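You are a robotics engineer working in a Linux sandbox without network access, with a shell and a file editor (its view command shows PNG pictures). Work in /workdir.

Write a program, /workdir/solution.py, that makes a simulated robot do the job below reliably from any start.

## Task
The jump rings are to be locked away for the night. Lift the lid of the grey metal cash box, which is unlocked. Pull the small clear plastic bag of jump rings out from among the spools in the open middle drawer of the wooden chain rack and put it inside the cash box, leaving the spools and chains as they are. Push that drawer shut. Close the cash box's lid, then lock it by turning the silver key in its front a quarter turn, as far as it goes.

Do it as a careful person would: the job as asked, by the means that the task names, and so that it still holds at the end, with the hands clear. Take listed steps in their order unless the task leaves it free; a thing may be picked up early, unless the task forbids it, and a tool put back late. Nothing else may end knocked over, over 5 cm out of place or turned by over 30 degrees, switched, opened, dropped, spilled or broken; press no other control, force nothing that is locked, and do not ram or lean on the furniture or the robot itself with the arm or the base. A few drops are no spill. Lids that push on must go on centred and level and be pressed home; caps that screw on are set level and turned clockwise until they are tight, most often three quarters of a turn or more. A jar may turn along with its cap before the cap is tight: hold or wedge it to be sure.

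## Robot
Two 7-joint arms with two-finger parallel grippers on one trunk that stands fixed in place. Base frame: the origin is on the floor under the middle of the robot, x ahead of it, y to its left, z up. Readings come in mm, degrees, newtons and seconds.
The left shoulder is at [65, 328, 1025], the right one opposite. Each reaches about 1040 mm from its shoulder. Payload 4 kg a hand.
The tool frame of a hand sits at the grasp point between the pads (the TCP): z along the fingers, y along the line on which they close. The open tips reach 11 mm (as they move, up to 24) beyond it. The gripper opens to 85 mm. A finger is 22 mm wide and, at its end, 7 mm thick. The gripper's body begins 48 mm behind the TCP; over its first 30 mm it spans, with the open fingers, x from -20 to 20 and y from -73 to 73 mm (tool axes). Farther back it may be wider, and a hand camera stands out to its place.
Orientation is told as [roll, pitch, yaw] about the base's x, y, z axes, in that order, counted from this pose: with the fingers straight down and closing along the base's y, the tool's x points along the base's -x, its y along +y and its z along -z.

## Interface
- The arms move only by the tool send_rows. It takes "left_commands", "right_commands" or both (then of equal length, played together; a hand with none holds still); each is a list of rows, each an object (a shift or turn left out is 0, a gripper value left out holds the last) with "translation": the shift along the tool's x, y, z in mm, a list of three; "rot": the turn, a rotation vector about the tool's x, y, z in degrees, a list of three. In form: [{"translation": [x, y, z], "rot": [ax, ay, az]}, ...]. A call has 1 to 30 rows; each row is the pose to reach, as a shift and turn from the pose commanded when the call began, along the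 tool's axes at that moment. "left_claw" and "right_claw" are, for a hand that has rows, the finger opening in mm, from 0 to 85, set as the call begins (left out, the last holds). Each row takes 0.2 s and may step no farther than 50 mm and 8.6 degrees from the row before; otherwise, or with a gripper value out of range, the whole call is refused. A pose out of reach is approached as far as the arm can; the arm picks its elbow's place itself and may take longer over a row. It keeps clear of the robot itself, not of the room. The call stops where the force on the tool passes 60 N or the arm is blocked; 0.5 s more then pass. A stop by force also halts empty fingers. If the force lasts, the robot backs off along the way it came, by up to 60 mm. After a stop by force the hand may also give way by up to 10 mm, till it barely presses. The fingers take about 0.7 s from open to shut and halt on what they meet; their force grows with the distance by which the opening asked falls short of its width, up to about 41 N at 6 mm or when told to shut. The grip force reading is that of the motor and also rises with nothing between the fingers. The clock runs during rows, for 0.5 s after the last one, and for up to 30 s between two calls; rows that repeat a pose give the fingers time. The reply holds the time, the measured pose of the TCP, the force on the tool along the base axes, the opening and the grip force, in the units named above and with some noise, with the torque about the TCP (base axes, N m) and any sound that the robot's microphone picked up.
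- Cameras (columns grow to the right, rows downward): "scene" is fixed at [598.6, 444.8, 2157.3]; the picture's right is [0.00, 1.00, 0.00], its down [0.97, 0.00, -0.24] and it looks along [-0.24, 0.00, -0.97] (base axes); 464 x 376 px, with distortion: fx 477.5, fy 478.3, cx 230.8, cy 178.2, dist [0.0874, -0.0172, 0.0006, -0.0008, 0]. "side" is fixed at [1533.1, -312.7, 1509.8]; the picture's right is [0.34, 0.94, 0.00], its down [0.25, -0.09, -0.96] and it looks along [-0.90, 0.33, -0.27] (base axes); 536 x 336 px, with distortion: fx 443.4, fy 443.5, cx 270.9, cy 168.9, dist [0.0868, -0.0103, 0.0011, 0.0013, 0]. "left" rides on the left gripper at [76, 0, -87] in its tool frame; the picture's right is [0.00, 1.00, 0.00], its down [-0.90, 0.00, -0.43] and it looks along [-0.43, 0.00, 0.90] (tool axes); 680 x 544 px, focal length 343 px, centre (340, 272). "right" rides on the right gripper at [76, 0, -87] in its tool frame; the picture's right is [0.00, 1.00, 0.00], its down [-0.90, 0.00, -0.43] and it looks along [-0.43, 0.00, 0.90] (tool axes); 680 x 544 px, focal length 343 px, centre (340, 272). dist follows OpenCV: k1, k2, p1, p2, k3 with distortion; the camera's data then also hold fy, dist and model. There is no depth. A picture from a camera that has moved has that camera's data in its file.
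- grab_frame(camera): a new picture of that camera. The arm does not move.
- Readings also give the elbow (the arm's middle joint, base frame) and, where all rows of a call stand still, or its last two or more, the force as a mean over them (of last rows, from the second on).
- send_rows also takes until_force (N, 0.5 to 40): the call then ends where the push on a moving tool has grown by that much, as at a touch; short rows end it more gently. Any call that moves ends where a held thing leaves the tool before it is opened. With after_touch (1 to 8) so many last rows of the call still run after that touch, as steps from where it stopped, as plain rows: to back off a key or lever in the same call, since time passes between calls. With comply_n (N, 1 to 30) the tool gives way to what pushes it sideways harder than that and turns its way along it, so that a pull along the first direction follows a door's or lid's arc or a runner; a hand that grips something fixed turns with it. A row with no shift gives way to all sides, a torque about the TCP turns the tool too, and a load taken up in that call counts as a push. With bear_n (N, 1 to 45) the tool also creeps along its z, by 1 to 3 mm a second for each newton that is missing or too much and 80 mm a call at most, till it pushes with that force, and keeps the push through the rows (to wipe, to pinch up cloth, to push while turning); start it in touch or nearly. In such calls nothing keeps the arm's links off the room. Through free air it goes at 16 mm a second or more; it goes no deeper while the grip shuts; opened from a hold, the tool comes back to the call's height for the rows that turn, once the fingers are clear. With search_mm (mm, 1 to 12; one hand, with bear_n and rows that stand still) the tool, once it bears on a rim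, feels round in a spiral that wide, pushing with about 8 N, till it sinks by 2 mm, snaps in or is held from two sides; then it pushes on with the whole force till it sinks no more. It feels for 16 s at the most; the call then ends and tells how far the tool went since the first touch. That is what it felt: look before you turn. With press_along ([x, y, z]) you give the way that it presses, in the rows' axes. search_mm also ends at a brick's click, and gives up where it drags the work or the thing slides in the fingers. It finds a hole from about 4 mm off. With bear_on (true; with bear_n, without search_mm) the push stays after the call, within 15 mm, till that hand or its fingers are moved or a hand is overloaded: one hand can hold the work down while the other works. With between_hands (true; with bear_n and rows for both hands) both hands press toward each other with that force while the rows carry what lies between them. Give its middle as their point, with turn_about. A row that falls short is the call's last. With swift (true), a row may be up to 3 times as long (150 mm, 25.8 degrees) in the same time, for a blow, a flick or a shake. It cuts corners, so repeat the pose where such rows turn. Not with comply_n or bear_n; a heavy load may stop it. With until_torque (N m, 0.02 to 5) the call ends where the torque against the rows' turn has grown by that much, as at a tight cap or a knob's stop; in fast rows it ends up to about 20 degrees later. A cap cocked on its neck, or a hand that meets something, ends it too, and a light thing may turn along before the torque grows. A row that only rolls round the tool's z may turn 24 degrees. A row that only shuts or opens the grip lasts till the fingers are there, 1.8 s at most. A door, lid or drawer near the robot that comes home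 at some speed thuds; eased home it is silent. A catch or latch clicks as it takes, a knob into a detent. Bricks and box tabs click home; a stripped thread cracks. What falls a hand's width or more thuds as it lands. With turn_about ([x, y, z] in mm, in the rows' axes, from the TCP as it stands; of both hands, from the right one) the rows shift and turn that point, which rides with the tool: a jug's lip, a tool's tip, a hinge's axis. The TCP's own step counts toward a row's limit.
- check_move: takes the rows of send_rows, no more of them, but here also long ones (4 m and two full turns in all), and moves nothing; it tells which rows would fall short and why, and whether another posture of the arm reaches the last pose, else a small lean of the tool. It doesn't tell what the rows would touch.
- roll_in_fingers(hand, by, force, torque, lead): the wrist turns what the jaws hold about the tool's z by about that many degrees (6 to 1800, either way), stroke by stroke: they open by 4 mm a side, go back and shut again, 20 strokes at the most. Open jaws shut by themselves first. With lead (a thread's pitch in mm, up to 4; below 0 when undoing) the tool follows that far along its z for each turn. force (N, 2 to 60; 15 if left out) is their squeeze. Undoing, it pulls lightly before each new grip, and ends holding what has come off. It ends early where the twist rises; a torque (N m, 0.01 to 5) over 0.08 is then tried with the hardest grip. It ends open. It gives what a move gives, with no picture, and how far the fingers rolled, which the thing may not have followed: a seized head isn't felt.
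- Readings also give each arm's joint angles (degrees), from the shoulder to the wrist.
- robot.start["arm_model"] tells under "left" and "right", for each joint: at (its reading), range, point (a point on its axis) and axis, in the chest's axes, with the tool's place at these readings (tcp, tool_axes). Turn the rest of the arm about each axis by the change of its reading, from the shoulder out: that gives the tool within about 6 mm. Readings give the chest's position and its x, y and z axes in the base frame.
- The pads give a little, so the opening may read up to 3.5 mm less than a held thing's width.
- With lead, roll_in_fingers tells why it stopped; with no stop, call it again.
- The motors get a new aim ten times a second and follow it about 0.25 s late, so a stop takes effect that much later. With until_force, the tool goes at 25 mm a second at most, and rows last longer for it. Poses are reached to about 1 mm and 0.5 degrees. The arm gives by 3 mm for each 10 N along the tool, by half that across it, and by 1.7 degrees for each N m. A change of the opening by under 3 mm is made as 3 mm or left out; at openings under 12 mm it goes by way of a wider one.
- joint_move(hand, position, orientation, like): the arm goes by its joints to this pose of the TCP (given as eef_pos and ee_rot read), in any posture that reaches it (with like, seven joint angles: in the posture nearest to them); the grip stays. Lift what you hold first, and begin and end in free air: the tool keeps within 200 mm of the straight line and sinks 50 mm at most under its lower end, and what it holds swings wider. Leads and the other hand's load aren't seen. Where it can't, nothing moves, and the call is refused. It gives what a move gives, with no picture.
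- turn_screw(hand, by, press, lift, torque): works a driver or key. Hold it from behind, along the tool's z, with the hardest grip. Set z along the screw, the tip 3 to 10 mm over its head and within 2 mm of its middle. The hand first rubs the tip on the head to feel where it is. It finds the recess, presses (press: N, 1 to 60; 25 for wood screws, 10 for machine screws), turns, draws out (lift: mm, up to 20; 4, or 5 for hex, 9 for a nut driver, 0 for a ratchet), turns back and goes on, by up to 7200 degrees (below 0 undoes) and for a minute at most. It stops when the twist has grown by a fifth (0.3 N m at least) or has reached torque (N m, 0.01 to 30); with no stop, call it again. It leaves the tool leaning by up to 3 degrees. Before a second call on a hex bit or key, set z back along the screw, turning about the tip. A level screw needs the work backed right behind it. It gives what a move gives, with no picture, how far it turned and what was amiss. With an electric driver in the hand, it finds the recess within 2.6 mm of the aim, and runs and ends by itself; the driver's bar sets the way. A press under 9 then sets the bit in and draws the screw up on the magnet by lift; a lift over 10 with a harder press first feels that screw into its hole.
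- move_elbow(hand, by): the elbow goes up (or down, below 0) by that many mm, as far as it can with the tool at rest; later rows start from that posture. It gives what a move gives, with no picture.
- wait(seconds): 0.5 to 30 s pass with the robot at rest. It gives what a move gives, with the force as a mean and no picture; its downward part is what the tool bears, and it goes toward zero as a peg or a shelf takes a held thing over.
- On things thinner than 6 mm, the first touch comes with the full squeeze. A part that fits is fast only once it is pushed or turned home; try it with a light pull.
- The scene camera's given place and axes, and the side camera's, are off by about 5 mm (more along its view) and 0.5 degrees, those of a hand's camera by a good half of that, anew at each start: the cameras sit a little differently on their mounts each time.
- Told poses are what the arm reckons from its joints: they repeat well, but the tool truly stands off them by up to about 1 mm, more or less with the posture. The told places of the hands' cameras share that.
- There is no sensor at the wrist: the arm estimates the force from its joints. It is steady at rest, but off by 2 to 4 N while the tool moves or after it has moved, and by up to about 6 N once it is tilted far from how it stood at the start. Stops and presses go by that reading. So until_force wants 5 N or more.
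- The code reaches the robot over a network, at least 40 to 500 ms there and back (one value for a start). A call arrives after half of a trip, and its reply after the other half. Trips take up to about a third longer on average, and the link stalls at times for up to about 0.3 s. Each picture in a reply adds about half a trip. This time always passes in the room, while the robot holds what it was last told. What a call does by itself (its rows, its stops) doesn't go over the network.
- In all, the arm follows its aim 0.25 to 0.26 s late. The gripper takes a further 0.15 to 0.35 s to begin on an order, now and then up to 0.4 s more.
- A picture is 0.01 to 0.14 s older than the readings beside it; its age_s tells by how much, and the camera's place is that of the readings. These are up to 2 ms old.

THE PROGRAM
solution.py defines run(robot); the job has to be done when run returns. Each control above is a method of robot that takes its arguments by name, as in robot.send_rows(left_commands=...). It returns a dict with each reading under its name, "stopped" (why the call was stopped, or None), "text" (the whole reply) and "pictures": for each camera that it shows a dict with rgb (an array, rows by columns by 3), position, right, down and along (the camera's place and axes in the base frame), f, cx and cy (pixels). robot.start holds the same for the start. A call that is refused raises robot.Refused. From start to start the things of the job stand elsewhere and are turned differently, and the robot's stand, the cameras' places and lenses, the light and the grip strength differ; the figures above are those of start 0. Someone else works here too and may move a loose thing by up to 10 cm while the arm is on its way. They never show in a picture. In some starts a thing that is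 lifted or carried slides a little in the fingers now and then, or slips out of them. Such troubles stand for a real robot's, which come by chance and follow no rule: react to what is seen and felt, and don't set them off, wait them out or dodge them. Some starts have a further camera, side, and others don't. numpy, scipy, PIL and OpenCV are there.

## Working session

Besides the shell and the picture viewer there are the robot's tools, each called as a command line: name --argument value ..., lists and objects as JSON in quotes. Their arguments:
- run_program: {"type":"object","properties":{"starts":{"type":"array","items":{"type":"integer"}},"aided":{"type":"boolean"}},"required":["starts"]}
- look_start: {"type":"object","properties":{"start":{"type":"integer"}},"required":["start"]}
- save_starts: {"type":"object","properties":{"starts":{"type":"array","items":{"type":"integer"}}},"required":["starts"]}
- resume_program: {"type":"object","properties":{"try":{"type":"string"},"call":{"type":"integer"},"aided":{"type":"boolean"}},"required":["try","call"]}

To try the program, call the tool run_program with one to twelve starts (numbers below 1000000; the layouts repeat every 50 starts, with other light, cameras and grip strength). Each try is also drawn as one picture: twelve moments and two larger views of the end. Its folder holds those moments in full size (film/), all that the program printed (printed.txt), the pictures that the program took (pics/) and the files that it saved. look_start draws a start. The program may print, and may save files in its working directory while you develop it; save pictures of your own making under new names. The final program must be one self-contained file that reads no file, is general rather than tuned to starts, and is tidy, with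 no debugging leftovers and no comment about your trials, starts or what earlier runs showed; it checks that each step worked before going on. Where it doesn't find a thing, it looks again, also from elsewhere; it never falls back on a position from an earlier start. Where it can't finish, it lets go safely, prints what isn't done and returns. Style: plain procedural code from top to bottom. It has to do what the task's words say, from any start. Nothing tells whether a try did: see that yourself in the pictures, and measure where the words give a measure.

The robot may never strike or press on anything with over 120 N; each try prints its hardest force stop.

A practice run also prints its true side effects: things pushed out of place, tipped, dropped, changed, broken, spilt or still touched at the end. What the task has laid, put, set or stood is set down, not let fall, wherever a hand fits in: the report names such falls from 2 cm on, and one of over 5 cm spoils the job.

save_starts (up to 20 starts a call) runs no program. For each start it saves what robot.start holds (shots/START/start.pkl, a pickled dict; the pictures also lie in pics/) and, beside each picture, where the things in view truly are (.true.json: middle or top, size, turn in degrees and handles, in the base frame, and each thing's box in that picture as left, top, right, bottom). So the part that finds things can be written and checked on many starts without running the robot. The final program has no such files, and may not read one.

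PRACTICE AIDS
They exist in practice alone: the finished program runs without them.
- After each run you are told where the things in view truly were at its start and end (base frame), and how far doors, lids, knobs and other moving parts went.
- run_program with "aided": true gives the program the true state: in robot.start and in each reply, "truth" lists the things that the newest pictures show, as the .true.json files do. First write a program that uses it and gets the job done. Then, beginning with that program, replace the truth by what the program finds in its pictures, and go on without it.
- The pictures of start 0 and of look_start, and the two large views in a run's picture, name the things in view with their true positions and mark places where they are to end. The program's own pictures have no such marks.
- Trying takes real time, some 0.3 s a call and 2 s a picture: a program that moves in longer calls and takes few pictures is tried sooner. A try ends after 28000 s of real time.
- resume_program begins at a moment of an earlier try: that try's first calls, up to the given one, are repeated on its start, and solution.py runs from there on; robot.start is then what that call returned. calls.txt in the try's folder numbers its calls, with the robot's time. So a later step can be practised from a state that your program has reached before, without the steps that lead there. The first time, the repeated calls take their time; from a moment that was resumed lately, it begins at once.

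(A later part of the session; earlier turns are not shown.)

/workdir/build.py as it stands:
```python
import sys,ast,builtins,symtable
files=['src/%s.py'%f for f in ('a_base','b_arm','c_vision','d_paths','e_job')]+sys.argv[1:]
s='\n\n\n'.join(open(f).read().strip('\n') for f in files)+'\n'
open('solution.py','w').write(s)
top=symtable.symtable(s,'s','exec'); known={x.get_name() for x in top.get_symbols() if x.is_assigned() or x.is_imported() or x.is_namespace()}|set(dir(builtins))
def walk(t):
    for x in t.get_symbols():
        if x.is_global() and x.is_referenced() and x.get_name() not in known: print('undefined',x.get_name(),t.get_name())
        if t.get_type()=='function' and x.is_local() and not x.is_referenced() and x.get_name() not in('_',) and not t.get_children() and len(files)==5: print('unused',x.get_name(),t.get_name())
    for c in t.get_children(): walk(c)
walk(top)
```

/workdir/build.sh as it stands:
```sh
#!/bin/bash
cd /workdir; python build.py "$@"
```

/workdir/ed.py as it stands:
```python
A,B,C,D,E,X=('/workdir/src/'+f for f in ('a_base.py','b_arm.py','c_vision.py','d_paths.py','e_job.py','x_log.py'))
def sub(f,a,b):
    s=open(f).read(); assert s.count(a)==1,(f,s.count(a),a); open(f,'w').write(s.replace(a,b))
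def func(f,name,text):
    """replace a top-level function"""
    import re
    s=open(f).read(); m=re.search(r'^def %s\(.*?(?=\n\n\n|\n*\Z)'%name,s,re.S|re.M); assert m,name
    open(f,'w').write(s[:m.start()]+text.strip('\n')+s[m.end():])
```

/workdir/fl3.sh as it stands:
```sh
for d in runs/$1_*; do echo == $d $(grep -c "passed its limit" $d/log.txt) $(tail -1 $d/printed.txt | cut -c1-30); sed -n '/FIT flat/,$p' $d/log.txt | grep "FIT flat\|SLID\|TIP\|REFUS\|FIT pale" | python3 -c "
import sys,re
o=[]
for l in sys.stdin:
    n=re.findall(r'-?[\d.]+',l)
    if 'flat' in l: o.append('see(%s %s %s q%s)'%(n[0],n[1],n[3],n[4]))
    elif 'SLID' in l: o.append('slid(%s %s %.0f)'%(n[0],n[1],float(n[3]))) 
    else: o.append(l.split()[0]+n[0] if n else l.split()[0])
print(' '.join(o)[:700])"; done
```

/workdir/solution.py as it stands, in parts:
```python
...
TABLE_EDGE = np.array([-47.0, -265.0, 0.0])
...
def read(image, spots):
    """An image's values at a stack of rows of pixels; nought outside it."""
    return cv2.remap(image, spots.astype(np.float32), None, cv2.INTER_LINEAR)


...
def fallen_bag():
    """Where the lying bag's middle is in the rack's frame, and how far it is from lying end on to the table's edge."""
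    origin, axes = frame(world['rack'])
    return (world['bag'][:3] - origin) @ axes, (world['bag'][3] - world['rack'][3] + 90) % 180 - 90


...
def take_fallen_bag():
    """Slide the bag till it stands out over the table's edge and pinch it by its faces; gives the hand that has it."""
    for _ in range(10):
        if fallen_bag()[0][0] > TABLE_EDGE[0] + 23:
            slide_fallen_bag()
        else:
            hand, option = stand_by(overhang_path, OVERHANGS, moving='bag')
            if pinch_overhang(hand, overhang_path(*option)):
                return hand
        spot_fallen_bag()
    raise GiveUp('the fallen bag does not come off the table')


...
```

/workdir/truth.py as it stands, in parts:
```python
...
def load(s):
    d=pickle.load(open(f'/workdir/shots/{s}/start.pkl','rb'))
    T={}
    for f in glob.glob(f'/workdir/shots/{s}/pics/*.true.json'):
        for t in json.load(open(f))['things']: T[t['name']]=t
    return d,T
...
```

```bash
cd /workdir && bash fl3.sh 061; sed -n '/FIT flat/,$p' runs/061_start237/log.txt | cut -c1-220 | head -120
```

```text
== runs/061_start237 0 Not done: put the bag in it, s
see(74. -291. 39 q0.66) slid(46. -267. -84) see(49. -266. 6 q0.55) slid(-16. -261. -78) see(-13. -260. 11 q0.74) slid(-24. -265. -81) see(-21. -264. 8 q0.76) slid(-24. -265. -78) see(-21. -265. 12 q0.74) slid(-9. -262. -76) see(-6. -261. 13 q0.74) slid(-10. -261. -75) see(-7. -261. 15 q0.76) slid(-26. -265. -84) see(-23. -265. 6 q0.73) slid(-10. -260. -75) see(-7. -260. 16 q0.78) slid(-5. -264. -85) see(-3. -264. 6 q0.67) slid(-7. -263. -80) see(-5. -262. 10 q0.65)
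== runs/061_start249 0 Not done: shut the drawer, clo
see(52. -294. 90 q0.58) slid(108. -258. -1) see(108. -251. -90 q0.33) see(108. -246. 89 q0.62) slid(37.3 -280. -37) see(38. -282. 53 q0.61) slid(45.3 -267. -80) see(46. -267. 11 q0.59) slid(-27.7 -268. -73) see(-28. -268. 16 q0.71) REFUSED REFUSED TIP-48.7 REFUSED FIT2281
== runs/061_start262 0 Not done: shut the drawer, clo
see(1. -269. -58 q0.67) slid(-4.1 -271.5 -12) see(1. -267. -57 q0.57) slid(40.4 -265.2 29) see(47. -261. -14 q0.62) slid(-43.7 -265.9 39) see(0. -385. -13 q0.35) see(145. -234. -13 q0.36) TIP-49.7 FIT2202
== runs/061_start274 0 Not done: shut the drawer, clo
see(16. -279. -12 q0.60) slid(-28. -270. 92) see(-23. -270. 3 q0.68) slid(-34. -264. 84) see(-30. -264. -5 q0.62) TIP-55.7 FIT2354
== runs/061_start281 0 Not done: shut the drawer, clo
see(53. -286. -26 q0.58) slid(54. -261. 88) see(56. -262. -3 q0.57) slid(-8. -266. 81) see(-6. -267. -9 q0.70) slid(-35. -265. 91) see(-33. -265. 3 q0.64) TIP-51.6 REFUSED REFUSED FIT2176
   FIT flat [  74. -291.    0.] 39 q 0.66 err [ 1.6  1.1 -0.9] -0.3 true [  72. -292.    0.]
PLAN stow_bag/take_fallen_bag/slide_fallen_bag/slide_fallen_bag/stand_by left (15, 35) [ 40.  41. -10.  55.  47.  87. -84.]
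 55 j l t158 [ 623.1   53.1 1074.1] F [ 0.  -0.6  1.3] w 0.0 q [ 40  42 -11  55  48  87 -84] 
 56 s l t163 [652.7  73.1 976.4] F [ 0.1 -0.4  1.8] w 14.1 q [ 37  46  -9  64  49  74 -91] 
 57 s l t166 [653.3  72.3 968.2] F [-0.1 -0.6  3.2] w 14.1 q [ 38  46  -8  65  49  73 -92] ["stopped in row 12 (left hand): the force on the tool changed by as much as was asked; the commanded pose now lies on the row's 
 58 s l t171 [628.   95.7 966.8] F [-3.4 -0.6  8.5] w 14.1 q [ 16  29 -20  97  50  32 -64] 
 59 s l t175 [ 517.6   60.9 1073.1] F [-1.8  0.   1.7] w 14.1 q [ 21  14 -27  98  39  49 -62] 
   LOOK 19_left_stowbag-takefallenbag-slidefallenbag ([617.0, 92.0, 940.0], -84.0, 90, [940.0, 941.0])
   SLID [  46. -267.    0.] (-84.0, 90, [940.0, 941.0]) thought [  72.5 -290.2   -0.9]
PLAN stow_bag/take_fallen_bag/spot_fallen_bag/stand_by left (0, 45) [ 57.   5.   1. 108.  50.  49. -84.]
 61 j l t178 [ 462.7   59.7 1098. ] F [-1.7 -0.5  2.7] w 14.1 q [ 56   5   0 108  50  49 -84] 
   LOOK 20_left_stowbag-takefallenbag-spotfallenbag ([617.0, 92.0, 940.0], -84.0, 90, [940.0, 941.0])
   FIT flat [  49. -266.    0.] 6 q 0.55 err [ 1.7  1.6 -0.9] -0.1 true [  46. -267.    0.]
PLAN stow_bag/take_fallen_bag/slide_fallen_bag/slide_fallen_bag/stand_by left (15, 35) [ 48.  36.  -0.  66.  45.  78. -70.]
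 63 j l t182 [ 601.3   50.4 1072.4] F [-1.2 -1.4  1.3] w 14.1 q [ 48  36   0  67  45  78 -70] 
 64 s l t187 [630.5  86.3 976.1] F [ 0.1 -1.2  2.7] w 14.1 q [ 44  40   2  77  48  64 -78] 
 65 s l t190 [630.6  85.9 968.6] F [-1.1 -0.8  4.2] w 13.7 q [ 44  41   2  78  48  63 -79] ["stopped in row 11 (left hand): the force on the tool changed by as much as was asked; the commanded pose now lies on the row's 
 66 s l t195 [627.3  93.5 966.9] F [-2.4 -1.   9.1] w 14.1 q [ 33  30  -2  92  42  40 -76] 
 67 s l t197 [538.7  94.5 967.4] F [-0.9 -0.9  4.6] w 14.1 q [ 42  22   0 106  47  39 -87] 
 68 s l t200 [ 519.9   58.  1075.2] F [-0.9 -0.4  1. ] w 14.1 q [ 44  17  -4  90  36  59 -75] 
   LOOK 21_left_stowbag-takefallenbag-slidefallenbag ([555.0, 98.0, 941.0], -78.0, 90, [940.0, 941.0])
   SLID [ -16. -261.    1.] (-78.0, 90, [940.0, 941.0]) thought [ -36.5 -264.4   -0.9]
PLAN stow_bag/take_fallen_bag/spot_fallen_bag/stand_by left (0, 45) [ 57.   5.   1. 108.  50.  49. -84.]
 70 j l t202 [ 462.3   59.4 1098.3] F [-0.1 -1.   3.5] w 14.1 q [ 55   5   0 109  51  49 -84] 
   LOOK 22_left_stowbag-takefallenbag-spotfallenbag ([555.0, 98.0, 941.0], -78.0, 90, [940.0, 941.0])
   FIT flat [ -13. -260.    0.] 11 q 0.74 err [ 1.8  1.4 -1.9] -1.0 true [ -16. -261.    1.]
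PLAN stow_bag/take_fallen_bag/slide_fallen_bag/slide_fallen_bag/stand_by left (15, 35) [ 48.  22.   1.  84.  36.  64. -80.]
 72 j l t206 [ 538.4   58.2 1075. ] F [-2.3  0.1  3. ] w 14.1 q [ 49  22   3  84  35  64 -80] 
 73 s l t211 [569.2 100.7 977.2] F [-1.3 -0.8  2.4] w 14.1 q [ 44  26   6  97  40  45 -86] 
 74 s l t214 [569.1 100.6 967.2] F [-0.1 -0.8  3.2] w 14.1 q [ 45  27   7  98  41  44 -87] ["stopped in row 11 (left hand): the force on the tool changed by as much as was asked; the commanded pose now lies on the row's 
 75 s l t219 [627.8  94.4 967.1] F [-2.4 -0.8  7. ] w 14.1 q [ 35  30   2  92  38  37 -70] 
 76 s l t221 [539.2  94.5 967.4] F [0.1 0.3 5.8] w 14.1 q [ 45  22   6 106  43  36 -82] 
 77 s l t223 [ 518.4   58.2 1074.8] F [-1.   0.3  2.2] w 14.1 q [ 47  16   1  92  34  56 -72] 
   LOOK 23_left_stowbag-takefallenbag-slidefallenbag ([547.0, 94.0, 941.0], -81.0, 90, [940.0, 941.0])
   SLID [ -24. -265.    1.] (-81.0, 90, [940.0, 941.0]) thought [ -36.5 -264.4   -0.9]
PLAN stow_bag/take_fallen_bag/spot_fallen_bag/stand_by left (0, 45) [ 57.   5.   1. 108.  50.  49. -84.]
 79 j l t226 [ 462.6   59.3 1097.9] F [-1.8 -1.5  2.8] w 14.1 q [ 55   6  -1 108  50  50 -84] 
   LOOK 24_left_stowbag-takefallenbag-spotfallenbag ([547.0, 94.0, 941.0], -81.0, 90, [940.0, 941.0])
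   FIT flat [ -21. -264.    0.] 8 q 0.76 err [ 1.7  1.4 -1.9] -1.0 true [ -24. -265.    1.]
PLAN stow_bag/take_fallen_bag/slide_fallen_bag/slide_fallen_bag/stand_by left (15, 35) [ 48.  20.   1.  86.  36.  63. -80.]
 81 j l t229 [ 531.3   59.  1074.5] F [-1.6 -1.   2.4] w 14.1 q [ 48  20   2  86  35  62 -80] 
 82 s l t234 [560.3  96.7 977.6] F [-1.6 -0.5  2.4] w 14.1 q [ 45  26   6  98  41  45 -86] 
 83 s l t237 [561.9  95.6 967. ] F [-0.8 -0.9  2.4] w 14.1 q [ 45  26   6  99  41  43 -87] ["stopped in row 13 (left hand): the force on the tool changed by as much as was asked; the commanded pose now lies on the row's 
 84 s l t242 [626.8  93.4 966.9] F [-2.1  1.   7.6] w 14.1 q [ 37  30   3  92  39  38 -72] 
 85 s l t244 [538.8  94.8 967.3] F [-0.3 -0.4  3.7] w 14.1 q [ 46  22   6 106  44  37 -84] 
 86 s l t247 [ 518.    57.7 1074.6] F [-0.9 -0.3  1.9] w 14.1 q [ 48  16   1  92  35  56 -73] 
   LOOK 25_left_stowbag-takefallenbag-slidefallenbag ([547.0, 94.0, 941.0], -78.0, 90, [940.0, 941.0])
   SLID [ -24. -265.    1.] (-78.0, 90, [940.0, 941.0]) thought [ -36.5 -264.4   -0.9]
PLAN stow_bag/take_fallen_bag/spot_fallen_bag/stand_by left (0, 45) [ 57.   5.   1. 108.  50.  49. -84.]
 88 j l t249 [ 462.3   59.4 1098.7] F [-0.3 -1.6  2.1] w 14.1 q [ 55   5   0 108  50  50 -84] 
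   LOOK 26_left_stowbag-takefallenbag-spotfallenbag ([547.0, 94.0, 941.0], -78.0, 90, [940.0, 941.0])
   FIT flat [ -21. -265.    0.] 12 q 0.74 err [ 1.6  0.3 -1.9] 0.2 true [ -24. -265.    1.]
PLAN stow_bag/take_fallen_bag/slide_fallen_bag/slide_fallen_bag/stand_by left (15, 35) [ 48.  21.   1.  85.  36.  64. -82.]
 90 j l t252 [ 530.7   58.1 1074.6] F [-0.9 -1.7  2.1] w 14.1 q [ 50  21   3  85  35  64 -82] 
 91 s l t257 [560.4  96.6 977.5] F [-0.3  0.5  2.5] w 14.1 q [ 46  26   6  97  40  46 -88] 
 92 s l t260 [561.2  95.9 967.3] F [-1.3 -0.7  3.5] w 14.1 q [ 46  27   6  98  41  45 -88] ["stopped in row 12 (left hand): the force on the tool changed by as much as was asked; the commanded pose now lies on the row's 
 93 s l t265 [627.7  95.3 966.9] F [-2.2  0.1  8.3] w 14.1 q [ 35  30   2  93  38  36 -70] 
 94 s l t267 [538.6  95.2 967.4] F [-1.9 -0.5  1.7] w 14.1 q [ 45  22   6 107  44  35 -82] 
 95 s l t270 [ 519.2   59.1 1074.2] F [-0.8 -0.2  3.5] w 14.1 q [ 47  16   1  93  35  55 -72] 
   LOOK 27_left_stowbag-takefallenbag-slidefallenbag ([562.0, 97.0, 940.0], -76.0, 90, [940.0, 941.0])
   SLID [  -9. -262.    0.] (-76.0, 90, [940.0, 941.0]) thought [ -36.5 -264.4   -0.9]
PLAN stow_bag/take_fallen_bag/spot_fallen_bag/stand_by left (0, 45) [ 57.   5.   1. 108.  50.  49. -84.]
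 97 j l t272 [ 462.4   59.2 1098.2] F [-2.1 -1.6  3.2] w 14.1 q [ 55   6  -1 108  51  50 -85] 
   LOOK 28_left_stowbag-takefallenbag-spotfallenbag ([562.0, 97.0, 940.0], -76.0, 90, [940.0, 941.0])
   FIT flat [  -6. -261.    0.] 13 q 0.74 err [ 1.8  1.3 -0.9] -1.0 true [  -9. -262.    0.]
PLAN stow_bag/take_fallen_bag/slide_fallen_bag/slide_fallen_bag/stand_by left (15, 35) [ 47.  23.   1.  83.  35.  64. -80.]
 99 j l t275 [ 546.    58.3 1074.8] F [-0.6 -0.3  2.5] w 14.1 q [ 48  23   2  83  35  64 -80] 
100 s l t281 [575.5 100.7 977.3] F [-1.2  0.3  3.2] w 14.1 q [ 44  27   6  95  40  46 -85] 
101 s l t284 [575.8 100.3 967.3] F [-1.1 -0.2  4.4] w 14.1 q [ 44  28   6  96  40  45 -87] ["stopped in row 12 (left hand): the force on the tool changed by as much as was asked; the commanded pose now lies on the row's 
102 s l t288 [627.6  94.  966.9] F [-2.6 -1.1  7.1] w 14.1 q [ 36  30   2  94  40  36 -71] 
103 s l t291 [539.7  94.5 967. ] F [-0.3 -0.9  6.2] w 14.1 q [ 45  22   6 108  45  35 -83] 
104 s l t293 [ 518.5   58.7 1074.3] F [-1.3 -1.3  2.4] w 14.1 q [ 46  16   0  93  34  55 -71] 
   LOOK 29_left_stowbag-takefallenbag-slidefallenbag ([561.0, 98.0, 940.0], -75.0, 90, [940.0, 941.0])
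   SLID [ -10. -261.    0.] (-75.0, 90, [940.0, 941.0]) thought [ -36.5 -264.4   -0.9]
PLAN stow_bag/take_fallen_bag/spot_fallen_bag/stand_by left (0, 45) [ 57.   5.   1. 108.  50.  49. -84.]
106 j l t295 [ 462.3   59.6 1098.5] F [-1.4 -0.8  2.3] w 14.1 q [ 54   5  -1 108  50  50 -84] 
   LOOK 30_left_stowbag-takefallenbag-spotfallenbag ([561.0, 98.0, 940.0], -75.0, 90, [940.0, 941.0])
   FIT flat [  -7. -261.    0.] 15 q 0.76 err [ 1.6  0.3 -0.9] 0.5 true [ -10. -261.    0.]
PLAN stow_bag/take_fallen_bag/slide_fallen_bag/slide_fallen_bag/stand_by left (15, 35) [ 48.  23.   2.  82.  35.  65. -82.]
108 j l t299 [ 544.2   57.5 1075. ] F [-0.8  0.7  1.9] w 14.1 q [ 48  23   2  82  35  66 -82] 
109 s l t304 [574.7 101.7 976.8] F [-0.4  0.   2.1] w 14.1 q [ 44  28   6  95  40  48 -87] 
110 s l t307 [574.9 101.3 967.2] F [-1.2 -1.6  3.9] w 14.1 q [ 44  28   6  96  40  46 -88] ["stopped in row 11 (left hand): the force on the tool changed by as much as was asked; the commanded pose now lies on the row's 
111 s l t312 [627.7  93.7 967. ] F [-2.8 -0.3  7.5] w 14.1 q [ 34  29   1  93  39  36 -68] 
112 s l t314 [539.4  94.3 967.2] F [-0.5 -0.5  3.6] w 14.1 q [ 44  21   5 108  45  34 -81] 
113 s l t316 [ 518.3   58.3 1074.8] F [-0.9 -0.4  2.7] w 14.1 q [ 45  15  -1  93  35  54 -70] 
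   LOOK 31_left_stowbag-takefallenbag-slidefallenbag ([545.0, 94.0, 941.0], -84.0, 90, [940.0, 941.0])
   SLID [ -26. -265.    1.] (-84.0, 90, [940.0, 941.0]) thought [ -36.5 -264.4   -0.9]
PLAN stow_bag/take_fallen_bag/spot_fallen_bag/stand_by left (0, 45) [ 57.   5.   1. 108.  50.  49. -84.]
115 j l t318 [ 461.8   59.7 1098.4] F [-1.  -0.1  2.6] w 14.1 q [ 54   6  -3 108  51  50 -85] 
   LOOK 32_left_stowbag-takefallenbag-spotfallenbag ([545.0, 94.0, 941.0], -84.0, 90, [940.0, 941.0])
   FIT flat [ -23. -265.    0.] 6 q 0.73 err [ 1.5  0.5 -1.9] -0.0 true [ -26. -265.    1.]
PLAN stow_bag/take_fallen_bag/slide_fallen_bag/slide_fallen_bag/stand_by left (15, 35) [ 48.  20.   1.  87.  36.  62. -79.]
117 j l t322 [ 528.9   58.6 1075. ] F [-0.4 -0.2  1.7] w 14.1 q [ 48  20   0  87  36  62 -79] 
118 s l t327 [559.1  94.4 977.3] F [-1.3  0.1  2.2] w 14.1 q [ 44  25   4  99  42  44 -86] 
119 s l t330 [559.1  94.3 967.3] F [-0.8  0.1  3.8] w 14.1 q [ 44  26   4 100  42  43 -87] ["stopped in row 11 (left hand): the force on the tool changed by as much as was asked; the commanded pose now lies on the row's 
120 s l t335 [627.2  93.3 966.8] F [-1.4 -1.2  8.6] w 14.1 q [ 36  30   2  92  39  39 -74] 
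121 s l t337 [539.6  94.3 967.2] F [-0.4 -1.3  2.2] w 14.1 q [ 46  22   6 106  44  38 -86] 
122 s l t339 [ 518.2   58.3 1074.8] F [-0.8 -0.7  2.2] w 14.1 q [ 47  17   1  91  35  58 -75] 
   LOOK 33_left_stowbag-takefallenbag-slidefallenbag ([561.0, 99.0, 940.0], -75.0, 90, [940.0, 941.0])
   SLID [ -10. -260.    0.] (-75.0, 90, [940.0, 941.0]) thought [ -36.5 -264.4   -0.9]
PLAN stow_bag/take_fallen_bag/spot_fallen_bag/stand_by left (0, 45) [ 57.   5.   1. 108.  50.  49. -84.]
124 j l t342 [ 462.3   59.4 1098.4] F [-1.8 -0.3  2.6] w 14.1 q [ 54   5  -1 108  50  49 -84] 
   LOOK 34_left_stowbag-takefallenbag-spotfallenbag ([561.0, 99.0, 940.0], -75.0, 90, [940.0, 941.0])
   FIT flat [  -7. -260.    0.] 16 q 0.78 err [ 1.6  0.3 -0.9] 0.7 true [ -10. -260.    0.]
PLAN stow_bag/take_fallen_bag/slide_fallen_bag/slide_fallen_bag/stand_by left (15, 35) [ 48.  23.   2.  82.  35.  65. -82.]
126 j l t345 [ 545.1   57.9 1074.7] F [-1.8 -0.5  2.1] w 14.1 q [ 48  23   2  82  35  65 -82] 
127 s l t350 [573.6 102.6 977. ] F [-1.2 -0.6  2.3] w 14.1 q [ 44  27   6  95  40  47 -87] 
128 s l t353 [574.7 101.9 967.1] F [-1.4 -1.5  4.7] w 14.1 q [ 44  28   6  96  40  46 -88] ["stopped in row 11 (left hand): the force on the tool changed by as much as was asked; the commanded pose now lies on the row's 
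129 s l t358 [627.2  93.9 967.1] F [-2.  -1.3  7.2] w 14.1 q [ 34  29   1  94  39  36 -68] 
130 s l t360 [538.8  94.2 967.3] F [-0.3 -0.1  4. ] w 14.1 q [ 44  21   4 108  45  34 -81] 
131 s l t363 [ 518.8   59.2 1075.3] F [-0.3 -1.4  2.2] w 14.1 q [ 45  15  -1  93  34  54 -69] 
   LOOK 35_left_stowbag-takefallenbag-slidefallenbag ([566.0, 95.0, 940.0], -85.0, 90, [940.0, 941.0])
   SLID [  -5. -264.    0.] (-85.0, 90, [940.0, 941.0]) thought [ -36.5 -264.4   -0.9]
PLAN stow_bag/take_fallen_bag/spot_fallen_bag/stand_by left (0, 45) [ 57.   5.   1. 108.  50.  49. -84.]
133 j l t365 [ 462.3   59.5 1098. ] F [-1.9 -0.7  2.8] w 14.1 q [ 53   5  -3 109  51  50 -85] 
   LOOK 36_left_stowbag-takefallenbag-spotfallenbag ([566.0, 95.0, 940.0], -85.0, 90, [940.0, 941.0])
   FIT flat [  -3. -264.    0.] 6 q 0.67 err [ 0.5  0.7 -0.9] 0.8 true [  -5. -264.    0.]
PLAN stow_bag/take_fallen_bag/slide_fallen_bag/slide_fallen_bag/stand_by left (15, 35) [ 45.  22.  -1.  84.  36.  62. -78.]
135 j l t368 [ 549.    58.7 1074.4] F [-0.9 -0.3  3.1] w 14.1 q [ 46  22   0  85  35  61 -77] 
136 s l t373 [578.8  95.5 977.9] F [-1.3 -0.3  2.4] w 14.1 q [ 42  27   4  96  40  44 -83] 
```

```bash
cd /workdir && sed -n '/FIT flat/,$p' runs/061_start249/log.txt | cut -c1-200 | tail -52; cat src/x_log.py
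```

```text
   LOOK 25_left_stowbag-takefallenbag-spotfallenbag ([616.0, 42.0, 940.0], -80.0, 90, [940.0, 941.0])
   FIT flat [  46. -267.    0.] 11 q 0.59 err [1.9 2.  1. ] 2.0 true [  45.3 -267.     0. ]
PLAN stow_bag/take_fallen_bag/slide_fallen_bag/slide_fallen_bag/stand_by left (15, 35) [ 51.  44.   0.  53.  45.  87. -71.]
 85 j l t243 [ 600.     0.8 1075.3] F [ 2.2  1.1 -0.6] w 14.0 q [ 52  44   1  53  44  87 -70] 
 86 s l t248 [629.7  38.6 977. ] F [ 1.1  2.5 -0.5] w 14.0 q [ 48  46   2  66  46  72 -79] 
 87 s l t251 [629.8  37.7 968.5] F [1.8 3.6 0.6] w 13.6 q [ 48  46   3  67  46  71 -80] ["stopped in row 10 (left hand): the force on the tool changed by as much as was asked; the commanded pose now l
 88 s l t256 [628.6  43.3 966.7] F [-1.6  1.1  7.6] w 14.0 q [ 36  34  -3  86  41  44 -75] 
 89 s l t258 [542.1  43.2 967. ] F [4.3 1.2 4. ] w 14.0 q [ 45  26  -1  99  45  42 -87] 
 90 s l t261 [ 519.8   10.4 1072.8] F [ 1.3  2.3 -2.4] w 14.0 q [ 47  21  -5  85  37  61 -76] 
   LOOK 26_left_stowbag-takefallenbag-slidefallenbag ([543.0, 41.0, 941.0], -73.0, 90, [940.0, 941.0])
   SLID [ -27.7 -268.     1. ] (-73.0, 90, [940.0, 941.0]) thought [ -34.3 -263.3    1. ]
PLAN stow_bag/take_fallen_bag/spot_fallen_bag/stand_by left (0, 45) [ 57.  11.  -4. 101.  50.  54. -87.]
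 92 j l t262 [ 464.3   10.2 1099.9] F [ 1.9  1.8 -2.7] w 14.0 q [ 55  11  -6 101  51  54 -87] 
   LOOK 27_left_stowbag-takefallenbag-spotfallenbag ([543.0, 41.0, 941.0], -73.0, 90, [940.0, 941.0])
   FIT flat [ -28. -268.    0.] 16 q 0.71 err [0.9 1.6 0. ] -0.1 true [ -27.7 -268.     1. ]
PLAN stow_bag/take_fallen_bag/stand_by right (0, 90) [ 74.  40.  -6. 119. -77. -89. -69.]
REFUSED joint_move it found no way there; nothing moved
 94 j l t266 [ 416.5  119.4 1281. ] F [ 2.2  1.6 -2.1] w 14.0 q [ 49 -15  -2  97  34  60 -66] 
REFUSED joint_move it found no way there; nothing moved
 95 j l t268 [ 363.1  176.1 1353.4] F [ 1.9  1.9 -2.9] w 14.0 q [ 47 -28   0  95  27  62 -56] 
 96 j l t269 [ 291.7  231.2 1412.8] F [ 2.2  2.9 -3.6] w 14.0 q [ 40 -42   0  93  15  64 -42] 
 97 j l t272 [ 229.2  328.7 1464.3] F [ 2.3  1.3 -2.5] w 14.0 q [  0 -35   0  65   0  95   0] 
 98 j r t276 [ 215.9  -58.7 1032.2] F [2.6 0.7 2.6] w 14.4 q [ 32 -15 -22 126  -8  45 -48] 
 99 j r t284 [ 450.5   45.2 1052.8] F [0.2 0.2 4.8] w 14.4 q [ 75  40  -4 119 -77 -88 -69] 
100 s r t286 [488.8  44.9 941.8] F [-1.1  0.   4.1] w 24.4 q [ 71  57  -2 116 -71 -89 -83] 
101 s r t289 [498.9  45.8 942.1] F [-0.9 -0.1  6.1] w 23.9 q [ 70  57  -1 116 -70 -88 -82] ["stopped in row 9 (right hand): the force on the tool changed by as much as was asked; the commanded pose no
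102 s r t290 [498.   45.7 942.9] F [ 0.2 -0.4  5.3] w 24.4 q [ 70  57  -1 116 -70 -88 -83] 
   TIP [ -48.7 -263.1    3. ]
   LOOK 28_right_stowbag-takefallenbag-pinchoverhang-grip ([543.0, 41.0, 941.0], -73.0, 90, [940.0, 941.0])
104 s r t291 [498.1  45.6 943. ] F [ 0.2 -0.3  5.3] w 0.8 q [ 70  57  -1 116 -70 -88 -83] 
105 s r t292 [499.   45.8 953.8] F [0.9 0.5 5.5] w 0.8 q [ 70  55  -1 116 -70 -87 -81] 
106 s r t294 [ 525.    45.1 1062.6] F [ 0.4 -0.4  5.5] w 0.8 q [ 67  40   0 115 -69 -80 -66] 
PLAN stow_bag/stand_by right (-30, 55, 5, 0) [-13.  35.  -1.  69. -57.  75.  11.]
107 j r t300 [ 640.5 -301.2 1230.8] F [0.9 0.5 5.3] w 0.8 q [ 21   0  12 114 -58 -12 -27] 
REFUSED joint_move it found no way there; nothing moved
108 j r t303 [ 708.  -214.4 1153.7] F [1.9 0.3 3.8] w 0.8 q [  2  17   4  92 -57  31  -9] 
109 j r t306 [ 682.3 -214.7 1117.7] F [2.1 0.9 1.9] w 0.8 q [-14  35  -1  69 -56  75  11] 
   LOOK 29_right_stowbag-laybag-refinebox ([700.0, -183.0, 1092.0], -5.0, 55, [1071.0, 1113.0])
   FIT stow_bag/lay_bag/refine_box box [ 615.4 -200.2  941.6   14.8  107.     2. ] q 0.68 err [ -2.6  -3.7   1.6   0.4   2.  -88. ]
111 s r t309 [ 702.  -165.8 1003.4] F [ 2.6 -0.6  2.2] w 0.8 q [-10  42  -4  78 -61  61  22] 
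112 s r t312 [ 701.6 -165.8  990. ] F [ 2.6 -1.3  1.9] w 0.8 q [ -9  43  -3  79 -63  61  24] 
113 s r t313 [ 701.6 -165.8  990. ] F [ 2.6 -1.3  1.9] w 12.0 q [ -9  43  -3  79 -63  61  24] 
114 s r t315 [ 701.6 -165.8  990. ] F [ 2.7 -1.3  1.9] w 26.0 q [ -9  43  -3  79 -63  61  24] 
115 s r t317 [ 686.3 -205.2 1127.6] F [2.8 0.2 1.2] w 26.0 q [-12  34  -1  68 -56  75   8] 
PLAN stow_bag/inspect_box/stand_by right (0, 45) [ 11.  -7.   0. 103.  -4.  40.   6.]
116 j r t321 [ 525.4 -224.  1194.5] F [2.3 1.  3.9] w 26.0 q [  7  -7  -3 102  -5  40   6] 
   LOOK 30_right_stowbag-inspectbox ([720.0, -137.0, 943.0], -3.0, 90, [943.0, 944.0])
   FIT stow_bag/inspect_box box [ 618.4 -195.5  939.7   14.7   -0.4   71.5] q 0.30 err [   1.5    0.2   -0.3    0.3 -105.4  -18.5]
   FIT stow_bag/inspect_box box [ 616.8 -196.   938.    14.6  106.3   80.3] q 0.54 err [-0.2  0.1 -2.   0.2  1.3 -9.7]
   FIT pale 2281
118 j r t328 [ 229.5 -328.9 1464. ] F [0.9 1.1 4.7] w 26.0 q [ 67 -29 -16  65  55 117 -43] 
END cpu 51 {'box': array([ 617. , -196. ,  940. ,   14.4,  105. ,   90. ]), 'rack': array([570.7, 309. , 940. ,  -0. ,  88.7]), 'bag': array([ 720., -137.,  944.,   -3.]), 'g': ([720.0, -137.0, 943.0]


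# ---- development overlay: logging
import pickle, time, sys, traceback
np.set_printoptions(precision=1, suppress=True, linewidth=220)
_print = print
def note(*a):
    with open('log.txt', 'a') as f: _print(*a, file=f)
TRUE = {}
def true_places(r):
    if 'truth' not in r: return
    T = {t['name']: t for t in r['truth']}
    if 'cash box lid' in T:
        l = T['cash box lid']; yaw = np.degrees(np.arctan2(-l['axis'][0], l['axis'][1]))
        box = np.array([*(np.array(l['pivot']) - turn('z', yaw) @ HINGE)[:2], TABLE, yaw, l['now'], TRUE.get('box', [90] * 6)[5]])
        if 'cash box key' in T:
            k = np.array(T['cash box key']['pivot']); d = l['pivot'] - k; box[3] = (yaw + np.degrees(np.arctan2(d[1], d[0]))) / 2; box[:2] = k[:2]; box[5] = T['cash box key']['now']
        TRUE['box'] = box
    if 'middle chain drawer' in T:
        dr = T['middle chain drawer']; a = np.degrees(np.arctan2(-dr['axis'][1], -dr['axis'][0]))
        TRUE['rack'] = np.array([*(dr['centre'] + np.array(dr['axis']) * (125 - dr['now']))[:2], TABLE, a, dr['now']])
    if 'small bag of jump rings' in T:
        g = T['small bag of jump rings']; TRUE['bag'] = np.array([*g['centre'][:2], g['foot_top_z'][1], g.get('yaw', 0)]); TRUE['g'] = (g['centre'], g.get('yaw'), g.get('tilt'), g.get('foot_top_z'))
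def versus(name, place):
    if name not in TRUE: return ''
    e = place - TRUE[name]; e[:3] = e[:3] @ turn('z', TRUE[name][3]); return 'err %s' % e
class Logged:
    def __init__(s, robot): s.r = robot; s.start = robot.start; s.Refused = robot.Refused; s.n = 0; true_places(robot.start)
    def __getattr__(s, name):
        def call(**kw):
            h = kw.get('hand') or ('left' if 'left_commands' in kw else 'right')
            try: r = getattr(s.r, name)(**kw)
            except s.Refused as e:
                note('REFUSED', name, e); raise
            s.n += 1; true_places(r)
            if name in ('send_rows', 'joint_move'):
                ex = [l[:200] for l in r['text'].split('\n') if not l.startswith(('left_', 'right_', 'clock', 'chest')) and 'joints allow' not in l]
                note('%3d %s %s t%.0f' % (s.n, name[0], h[0], r['clock']), np.array(r[h + '_eef_pos']), 'F', np.array(r[h + '_contact_force']), 'w', r[h + '_width'], 'q', np.round(r[h + '_joint angles']).astype(int), ex or '')
            return r
        return call
def caller():
    return '/'.join(f.name for f in traceback.extract_stack()[:-2] if f.name in globals() and f.name not in ('run', 'look', 'overviews', 'grab'))
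_run, _plan, _grab, _fit, _fit_bag, _pale_area = run, plan, grab, fit, fit_bag, pale_area
def run(robot): _run(Logged(robot)); note('END cpu %.0f' % time.process_time(), TRUE)
def plan(path_of, options, hands=HANDS, moving=None, onward=False):
    out = _plan(path_of, options, hands, moving, onward); note('PLAN', caller(), out[0], out[1], out[2].round()); return out
COUNT = [0]
def grab(cam):
    reply = _grab(cam); COUNT[0] += 1; name = '%02d_%s_%s' % (COUNT[0], cam, caller().replace('_', '').replace('/', '-')); p = dict(reply['pictures'][cam])
    cv2.imwrite(name + '.png', p.pop('rgb')[:, :, ::-1])
    pickle.dump((p, {k: v for k, v in reply.items() if k != 'pictures'}, {'true': TRUE, **{k: v for k, v in world.items() if k in ('box', 'rack', 'bag', 'held', 'mount')}}), open(name + '.pkl', 'wb'))
    note('   LOOK', name, TRUE.get('g', ''))
    return reply
def fit(views, parts_of, *a):
    place, q = _fit(views, parts_of, *a); name = parts_of.__name__[:-6]; note('   FIT', caller(), name, place, 'q %.2f' % q, versus(name, place)); return place, q
def fit_bag(*a):
    place, q = _fit_bag(*a); note('   FIT', caller(), 'bag', place, 'q %.2f' % q, versus('bag', place)); return place, q
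def pale_area(view):
    a = _pale_area(view); note('   FIT pale', a); return a
```

View /workdir/runs/061_start249/film.png

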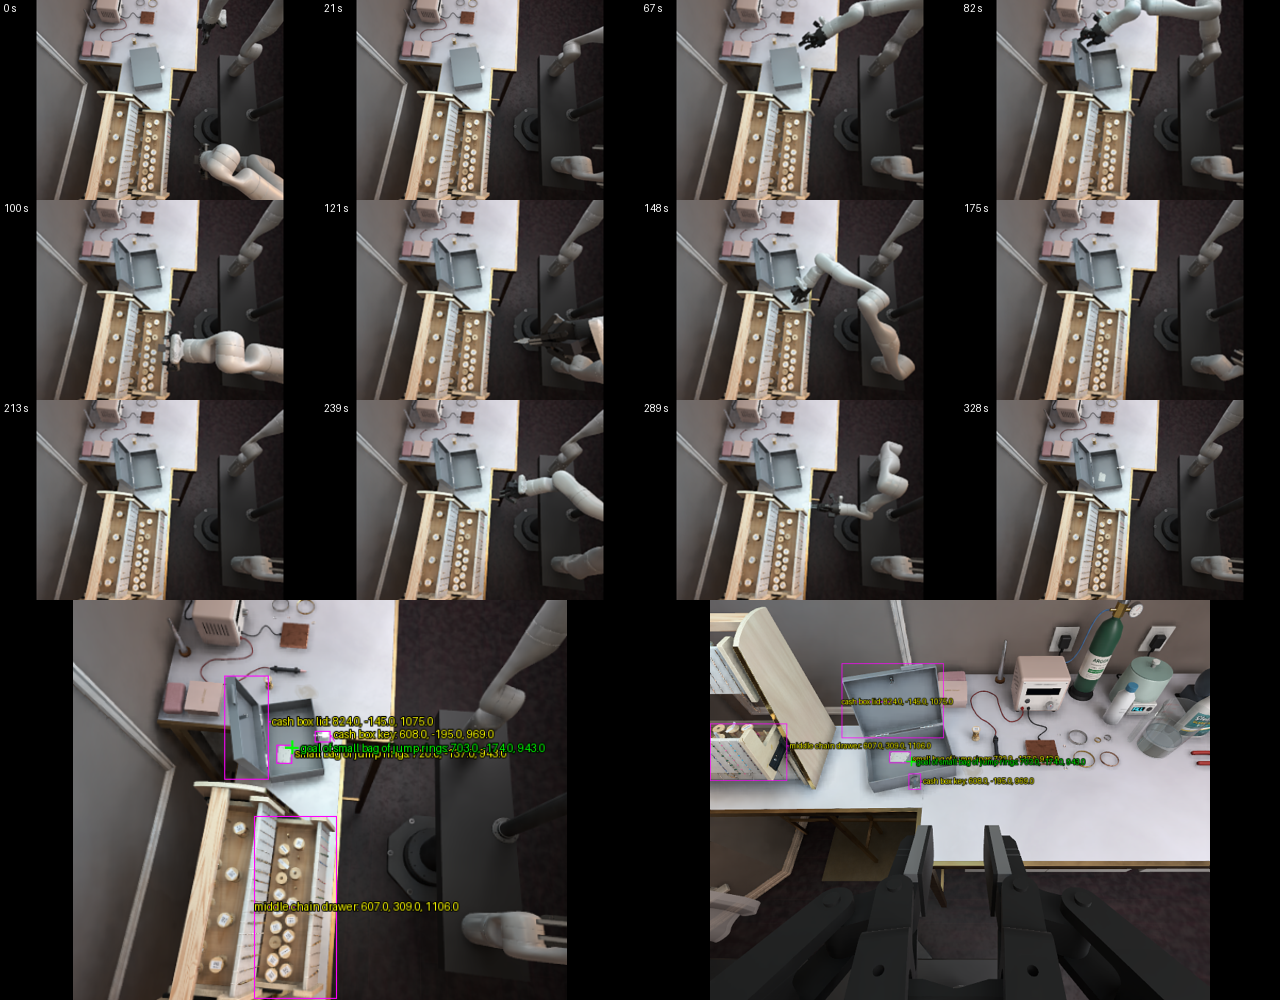

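```bash
cd /workdir && sed -n '/FIT flat/,$p' runs/061_start249/log.txt | cut -c1-210 | head -56; python - <<'E'
import pickle,glob
for f in sorted(glob.glob('/workdir/runs/061_start249/*.pkl')):
    d=pickle.load(open(f,'rb')); print(f.split('/')[-1][:50], d[2]['true'].get('rack'), d[1]['clock'])
E
```

```text
   FIT flat [  52. -294.    0.] 90 q 0.58 err [ 2.4 -0.6  1. ] 1.4 true [  52. -294.    0.]
PLAN stow_bag/take_fallen_bag/slide_fallen_bag/slide_fallen_bag/stand_by left (15, 35) [ 50.  47.  -3.  45.  44.  95. -86.]
 53 j l t143 [ 590.5    3.8 1076.3] F [2.1 1.3 0.9] w 0.0 q [ 51  46   0  45  42  94 -85] 
 54 s l t148 [619.6  26.5 977. ] F [ 1.8  1.5 -0.1] w 14.0 q [ 47  50  -1  56  43  82 -93] 
 55 s l t151 [619.1  26.  966.7] F [0.5 3.2 0.2] w 14.0 q [ 47  50  -1  58  44  80 -94] ["stopped in row 12 (left hand): the force on the tool changed by as much as was asked; the commanded pose now lies on the
 56 s l t156 [627.8  45.5 966.1] F [-5.1  2.8  7.3] w 14.0 q [ 24  31 -15  94  47  32 -62] 
 57 s l t159 [ 522.7   12.8 1071.3] F [ 2.2  2.3 -1.9] w 14.0 q [ 30  18 -21  92  38  50 -61] 
   LOOK 19_left_stowbag-takefallenbag-slidefallenbag ([679.0, 51.0, 940.0], -1.0, 90, [940.0, 941.0])
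   SLID [ 108. -258.    0.] (-1.0, 90, [940.0, 941.0]) thought [  52.6 -291.6    1. ]
PLAN stow_bag/take_fallen_bag/spot_fallen_bag/stand_by left (0, 45) [ 57.  11.  -4. 101.  50.  54. -87.]
 59 j l t162 [ 463.9    9.7 1100.2] F [ 2.5  0.8 -2.4] w 14.0 q [ 56  11  -4 101  51  55 -87] 
   LOOK 20_left_stowbag-takefallenbag-spotfallenbag ([679.0, 51.0, 940.0], -1.0, 90, [940.0, 941.0])
   FIT flat [ 108. -251.    0.] -90 q 0.33 err [-9.8  0.3  1. ] 1.5 true [ 108. -258.    0.]
PLAN stow_bag/take_fallen_bag/spot_fallen_bag/stand_by left (-25, 45) [ 36.  -2.  -0. 116.  21.  23. -28.]
 61 j l t165 [ 369.5    9.9 1050.2] F [ 2.3  1.1 -2.1] w 14.0 q [ 49  -1  -8 120  33  30 -57] 
 62 j l t168 [ 478.9   77.2 1100.8] F [-0.6  1.  -2.3] w 14.0 q [ 40  -2   4 116  21  23 -27] 
   LOOK 21_left_stowbag-takefallenbag-spotfallenbag ([679.0, 51.0, 940.0], -1.0, 90, [940.0, 941.0])
   FIT flat [ 108. -246.    0.] 89 q 0.62 err [14.8 -0.1  1. ] 0.5 true [ 108. -258.    0.]
PLAN stow_bag/take_fallen_bag/slide_fallen_bag/slide_fallen_bag/stand_by right (15, 35) [-25.  52. -82.  90.  58.  30. -32.]
 64 j l t175 [ 233.8  311.4 1495. ] F [ 2.6  4.2 -3.3] w 14.0 q [-43 -31  28  83 -69 108  40] 
 65 j l t179 [ 229.2  328.6 1464.4] F [ 3.8  1.5 -3.2] w 14.0 q [  0 -35   0  65   0  95   0] 
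 66 j r t183 [ 323.6 -140.3 1684.5] F [0.3 0.3 4.7] w 50.0 q [ 17 -19 -32  54  43  62 -38] 
 67 j r t187 [ 646.1   -1.5 1073.1] F [ 1.8 -0.3  2.4] w 50.4 q [-25  51 -80  90  54  28 -30] 
 68 s r t193 [675.7  69.6 975.3] F [ 2.  -0.4  2.1] w 14.4 q [-10  55 -61  87  63  15 -40] 
 69 s r t196 [675.4  69.6 966.7] F [ 2.5 -1.   4.8] w 14.0 q [ -9  55 -59  88  64  14 -40] ["stopped in row 11 (right hand): the force on the tool changed by as much as was asked; the commanded pose now lies on
 70 s r t201 [628.9  45.9 966.6] F [-0.1  1.6  7.9] w 14.4 q [ 30  44 -30  72  59  61 -84] 
 71 s r t204 [ 519.4   11.3 1073.5] F [2.2 1.  2.7] w 14.4 q [ 29  26 -35  83  52  68 -84] 
   LOOK 22_right_stowbag-takefallenbag-slidefallenbag ([608.0, 29.0, 940.0], -37.0, 90, [940.0, 941.0])
   SLID [  37.3 -280.     0. ] (-37.0, 90, [940.0, 941.0]) thought [ 108.5 -243.2    1. ]
PLAN stow_bag/take_fallen_bag/spot_fallen_bag/stand_by right (0, 45) [ 60.  13.  -1.  99.  50.  54. -86.]
 73 j r t207 [ 464.9   10.2 1099.8] F [1.7 0.9 3.5] w 14.4 q [ 60  13  -2  98  50  55 -86] 
   LOOK 23_right_stowbag-takefallenbag-spotfallenbag ([608.0, 29.0, 940.0], -37.0, 90, [940.0, 941.0])
   FIT flat [  38. -282.    0.] 53 q 0.61 err [ 1.1 -1.1  1. ] 0.5 true [  37.3 -280.     0. ]
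PLAN stow_bag/take_fallen_bag/slide_fallen_bag/slide_fallen_bag/stand_by left (15, 35) [ 51.  50.  -3.  42.  47. 100. -84.]
 75 j r t213 [ 229.2 -328.5 1464.3] F [0.9 1.  4.5] w 14.4 q [ 36 -33 -10  65  32 102 -26] 
 76 j l t216 [ 365.1  165.5 1500.8] F [ 2.9  2.1 -0.3] w 14.0 q [ 37 -10 -13  48  28  94 -41] 
 77 j l t219 [ 585.8    0.8 1074.9] F [ 2.5  1.7 -0.9] w 14.0 q [ 52  50  -1  42  46  99 -83] 
 78 s l t224 [616.3  33.4 977.2] F [1.2 0.6 0.7] w 14.0 q [ 48  52   0  56  46  85 -92] 
 79 s l t228 [616.5  32.4 967.4] F [2.1 1.1 2. ] w 14.0 q [ 48  52   0  57  46  84 -93] ["stopped in row 13 (left hand): the force on the tool changed by as much as was asked; the commanded pose now lies on the
 80 s l t233 [628.7  44.9 966.6] F [1.  2.3 7.8] w 14.0 q [ 24  31 -15  93  46  33 -62] 
 81 s l t236 [ 521.2   12.9 1071.3] F [ 2.3  0.5 -2.1] w 14.0 q [ 30  17 -21  93  38  50 -62] 
   LOOK 24_left_stowbag-takefallenbag-slidefallenbag ([616.0, 42.0, 940.0], -80.0, 90, [940.0, 941.0])
   SLID [  45.3 -267.     0. ] (-80.0, 90, [940.0, 941.0]) thought [  38.8 -279.7    1. ]
PLAN stow_bag/take_fallen_bag/spot_fallen_bag/stand_by left (0, 45) [ 57.  11.  -4. 101.  50.  54. -87.]
 83 j l t238 [ 464.3   10.3 1099.8] F [ 3.4  3.3 -1.6] w 14.0 q [ 55  11  -5 101  50  54 -86] 
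   LOOK 25_left_stowbag-takefallenbag-spotfallenbag ([616.0, 42.0, 940.0], -80.0, 90, [940.0, 941.0])
   FIT flat [  46. -267.    0.] 11 q 0.59 err [1.9 2.  1. ] 2.0 true [  45.3 -267.     0. ]
PLAN stow_bag/take_fallen_bag/slide_fallen_bag/slide_fallen_bag/stand_by left (15, 35) [ 51.  44.   0.  53.  45.  87. -71.]
 85 j l t243 [ 600.     0.8 1075.3] F [ 2.2  1.1 -0.6] w 14.0 q [ 52  44   1  53  44  87 -70] 
 86 s l t248 [629.7  38.6 977. ] F [ 1.1  2.5 -0.5] w 14.0 q [ 48  46   2  66  46  72 -79] 
 87 s l t251 [629.8  37.7 968.5] F [1.8 3.6 0.6] w 13.6 q [ 48  46   3  67  46  71 -80] ["stopped in row 10 (left hand): the force on the tool changed by as much as was asked; the commanded pose now lies on the
 88 s l t256 [628.6  43.3 966.7] F [-1.6  1.1  7.6] w 14.0 q [ 36  34  -3  86  41  44 -75] 
 89 s l t258 [542.1  43.2 967. ] F [4.3 1.2 4. ] w 14.0 q [ 45  26  -1  99  45  42 -87] 
 90 s l t261 [ 519.8   10.4 1072.8] F [ 1.3  2.3 -2.4] w 14.0 q [ 47  21  -5  85  37  61 -76] 
   LOOK 26_left_stowbag-takefallenbag-slidefallenbag ([543.0, 41.0, 941.0], -73.0, 90, [940.0, 941.0])
   SLID [ -27.7 -268.     1. ] (-73.0, 90, [940.0, 941.0]) thought [ -34.3 -263.3    1. ]
01_left_unfold.pkl [571. 309. 940.  -0. 125.] 19.1
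02_right_unfold.pkl [571. 309. 940.  -0. 125.] 19.1
03_scene_survey.pkl [571. 309. 940.  -0. 125.] 19.1
04_side_survey.pkl [571. 309. 940.  -0. 125.] 19.1
05_left_survey.pkl [571. 309. 940.  -0. 125.] 19.1
06_right_survey.pkl [571. 309. 940.  -0. 125.] 19.1
07_left_survey-inspectrack.pkl [571. 309. 940.  -0. 125.] 50.1
08_left_survey-inspectbox.pkl [571. 309. 940.  -0. 125.] 54.4
09_right_openlid-approachbox-refinebox.pkl [571. 309. 940.  -0. 125.] 67.0
10_right_openlid-raiselid-refinebox.pkl [571. 309. 940.  -0. 125.] 72.3
11_right_openlid-inspectbox.pkl [571. 309. 940.  -0. 125.] 88.1
12_left_stowbag-takebag-approachbag.pkl [571. 309. 940.  -0. 125.] 98.8
13_left_stowbag-takebag-approachbag.pkl [571. 309. 940.  -0. 125.] 100.2
14_left_stowbag-takebag-approachbag.pkl [571. 309. 940.  -0. 125.] 101.6
15_left_stowbag-takebag-approachbag-refinebag.pkl [571. 309. 940.  -0. 125.] 105.9
16_left_stowbag-takebag-refinebag.pkl [571. 309. 940.  -0. 125.] 111.0
17_left_stowbag-inspectbox.pkl [571. 309. 940.  -0. 125.] 133.7
18_left_stowbag-spotfallenbag.pkl [571. 309. 940.  -0. 125.] 138.3
19_left_stowbag-takefallenbag-slidefallenbag.pkl [571. 309. 940.  -0. 125.] 159.3
20_left_stowbag-takefallenbag-spotfallenbag.pkl [571. 309. 940.  -0. 125.] 161.8
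21_left_stowbag-takefallenbag-spotfallenbag.pkl [571. 309. 940.  -0. 125.] 167.7
22_right_stowbag-takefallenbag-slidefallenbag.pkl [570.7 309.  940.   -0.   88.7] 204.3
23_right_stowbag-takefallenbag-spotfallenbag.pkl [570.7 309.  940.   -0.   88.7] 207.1
24_left_stowbag-takefallenbag-slidefallenbag.pkl [570.7 309.  940.   -0.   88.7] 236.0
25_left_stowbag-takefallenbag-spotfallenbag.pkl [570.7 309.  940.   -0.   88.7] 238.5
26_left_stowbag-takefallenbag-slidefallenbag.pkl [570.7 309.  940.   -0.   88.7] 260.6
27_left_stowbag-takefallenbag-spotfallenbag.pkl [570.7 309.  940.   -0.   88.7] 262.5
28_right_stowbag-takefallenbag-pinchoverhang-grip. [570.7 309.  940.   -0.   88.7] 289.5
29_right_stowbag-laybag-refinebox.pkl [570.7 309.  940.   -0.   88.7] 306.2
30_right_stowbag-inspectbox.pkl [570.7 309.  940.   -0.   88.7] 320.7
```

```bash
cd /workdir && python - <<'E'
exec(open('ed.py').read())
sub(E,"""    for _ in range(10):
        if fallen_bag()[0][0] > TABLE_EDGE[0] + 23:""","""    for attempt in range(10):
        if fallen_bag()[0][0] > TABLE_EDGE[0] + 23 + min(attempt, 5):""")
E
./build.sh; python -m pyflakes solution.py 2>&1 | head; awk 'length>120' solution.py | wc -l; wc -l solution.py; grep -n "truth\|note(\|pickle\|open(" solution.py; diff <(sed -n '/^def stow_bag/,/^def shut_drawer/p' final_048.py) <(sed -n '/^def stow_bag/,/^def shut_drawer/p' solution.py); cp solution.py final_062.py; rm -rf src_062; cp -r src src_062
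```

```text
unused origin placed
unused axes placed
unused shoulder arm_balls
unused elbow arm_balls
unused wrist arm_balls
unused .0 genexpr
unused p move
unused R move
unused .0 genexpr
unused normals lines
unused faces cuboid
unused .0 genexpr
unused score search
unused .0 genexpr
unused .0 genexpr
unused spots score
unused level score
unused middle scan_path
unused heading scan_path
unused tilt scan_path
unused last_tilt lift_path
unused heading slide_path
unused tilt slide_path
unused spin slide_path
unused tcp overhang_path
unused side push_path
unused R push_path
unused edge along
unused gap along
unused .0 genexpr
python3.13: No module named pyflakes
0
1079 solution.py
4,5c4,9
<         hand, lays = take_fallen_bag() if attempt and spot_fallen_bag() else take_bag()
<         lay_bag(hand, lays)
---
>         if attempt and spot_fallen_bag():
>             hand, option = stand_by(lay_path, LAYS, (take_fallen_bag(),))
>         else:
>             hand = take_bag()
>             option = carry_bag(hand)
>         lay_bag(hand, option)
```

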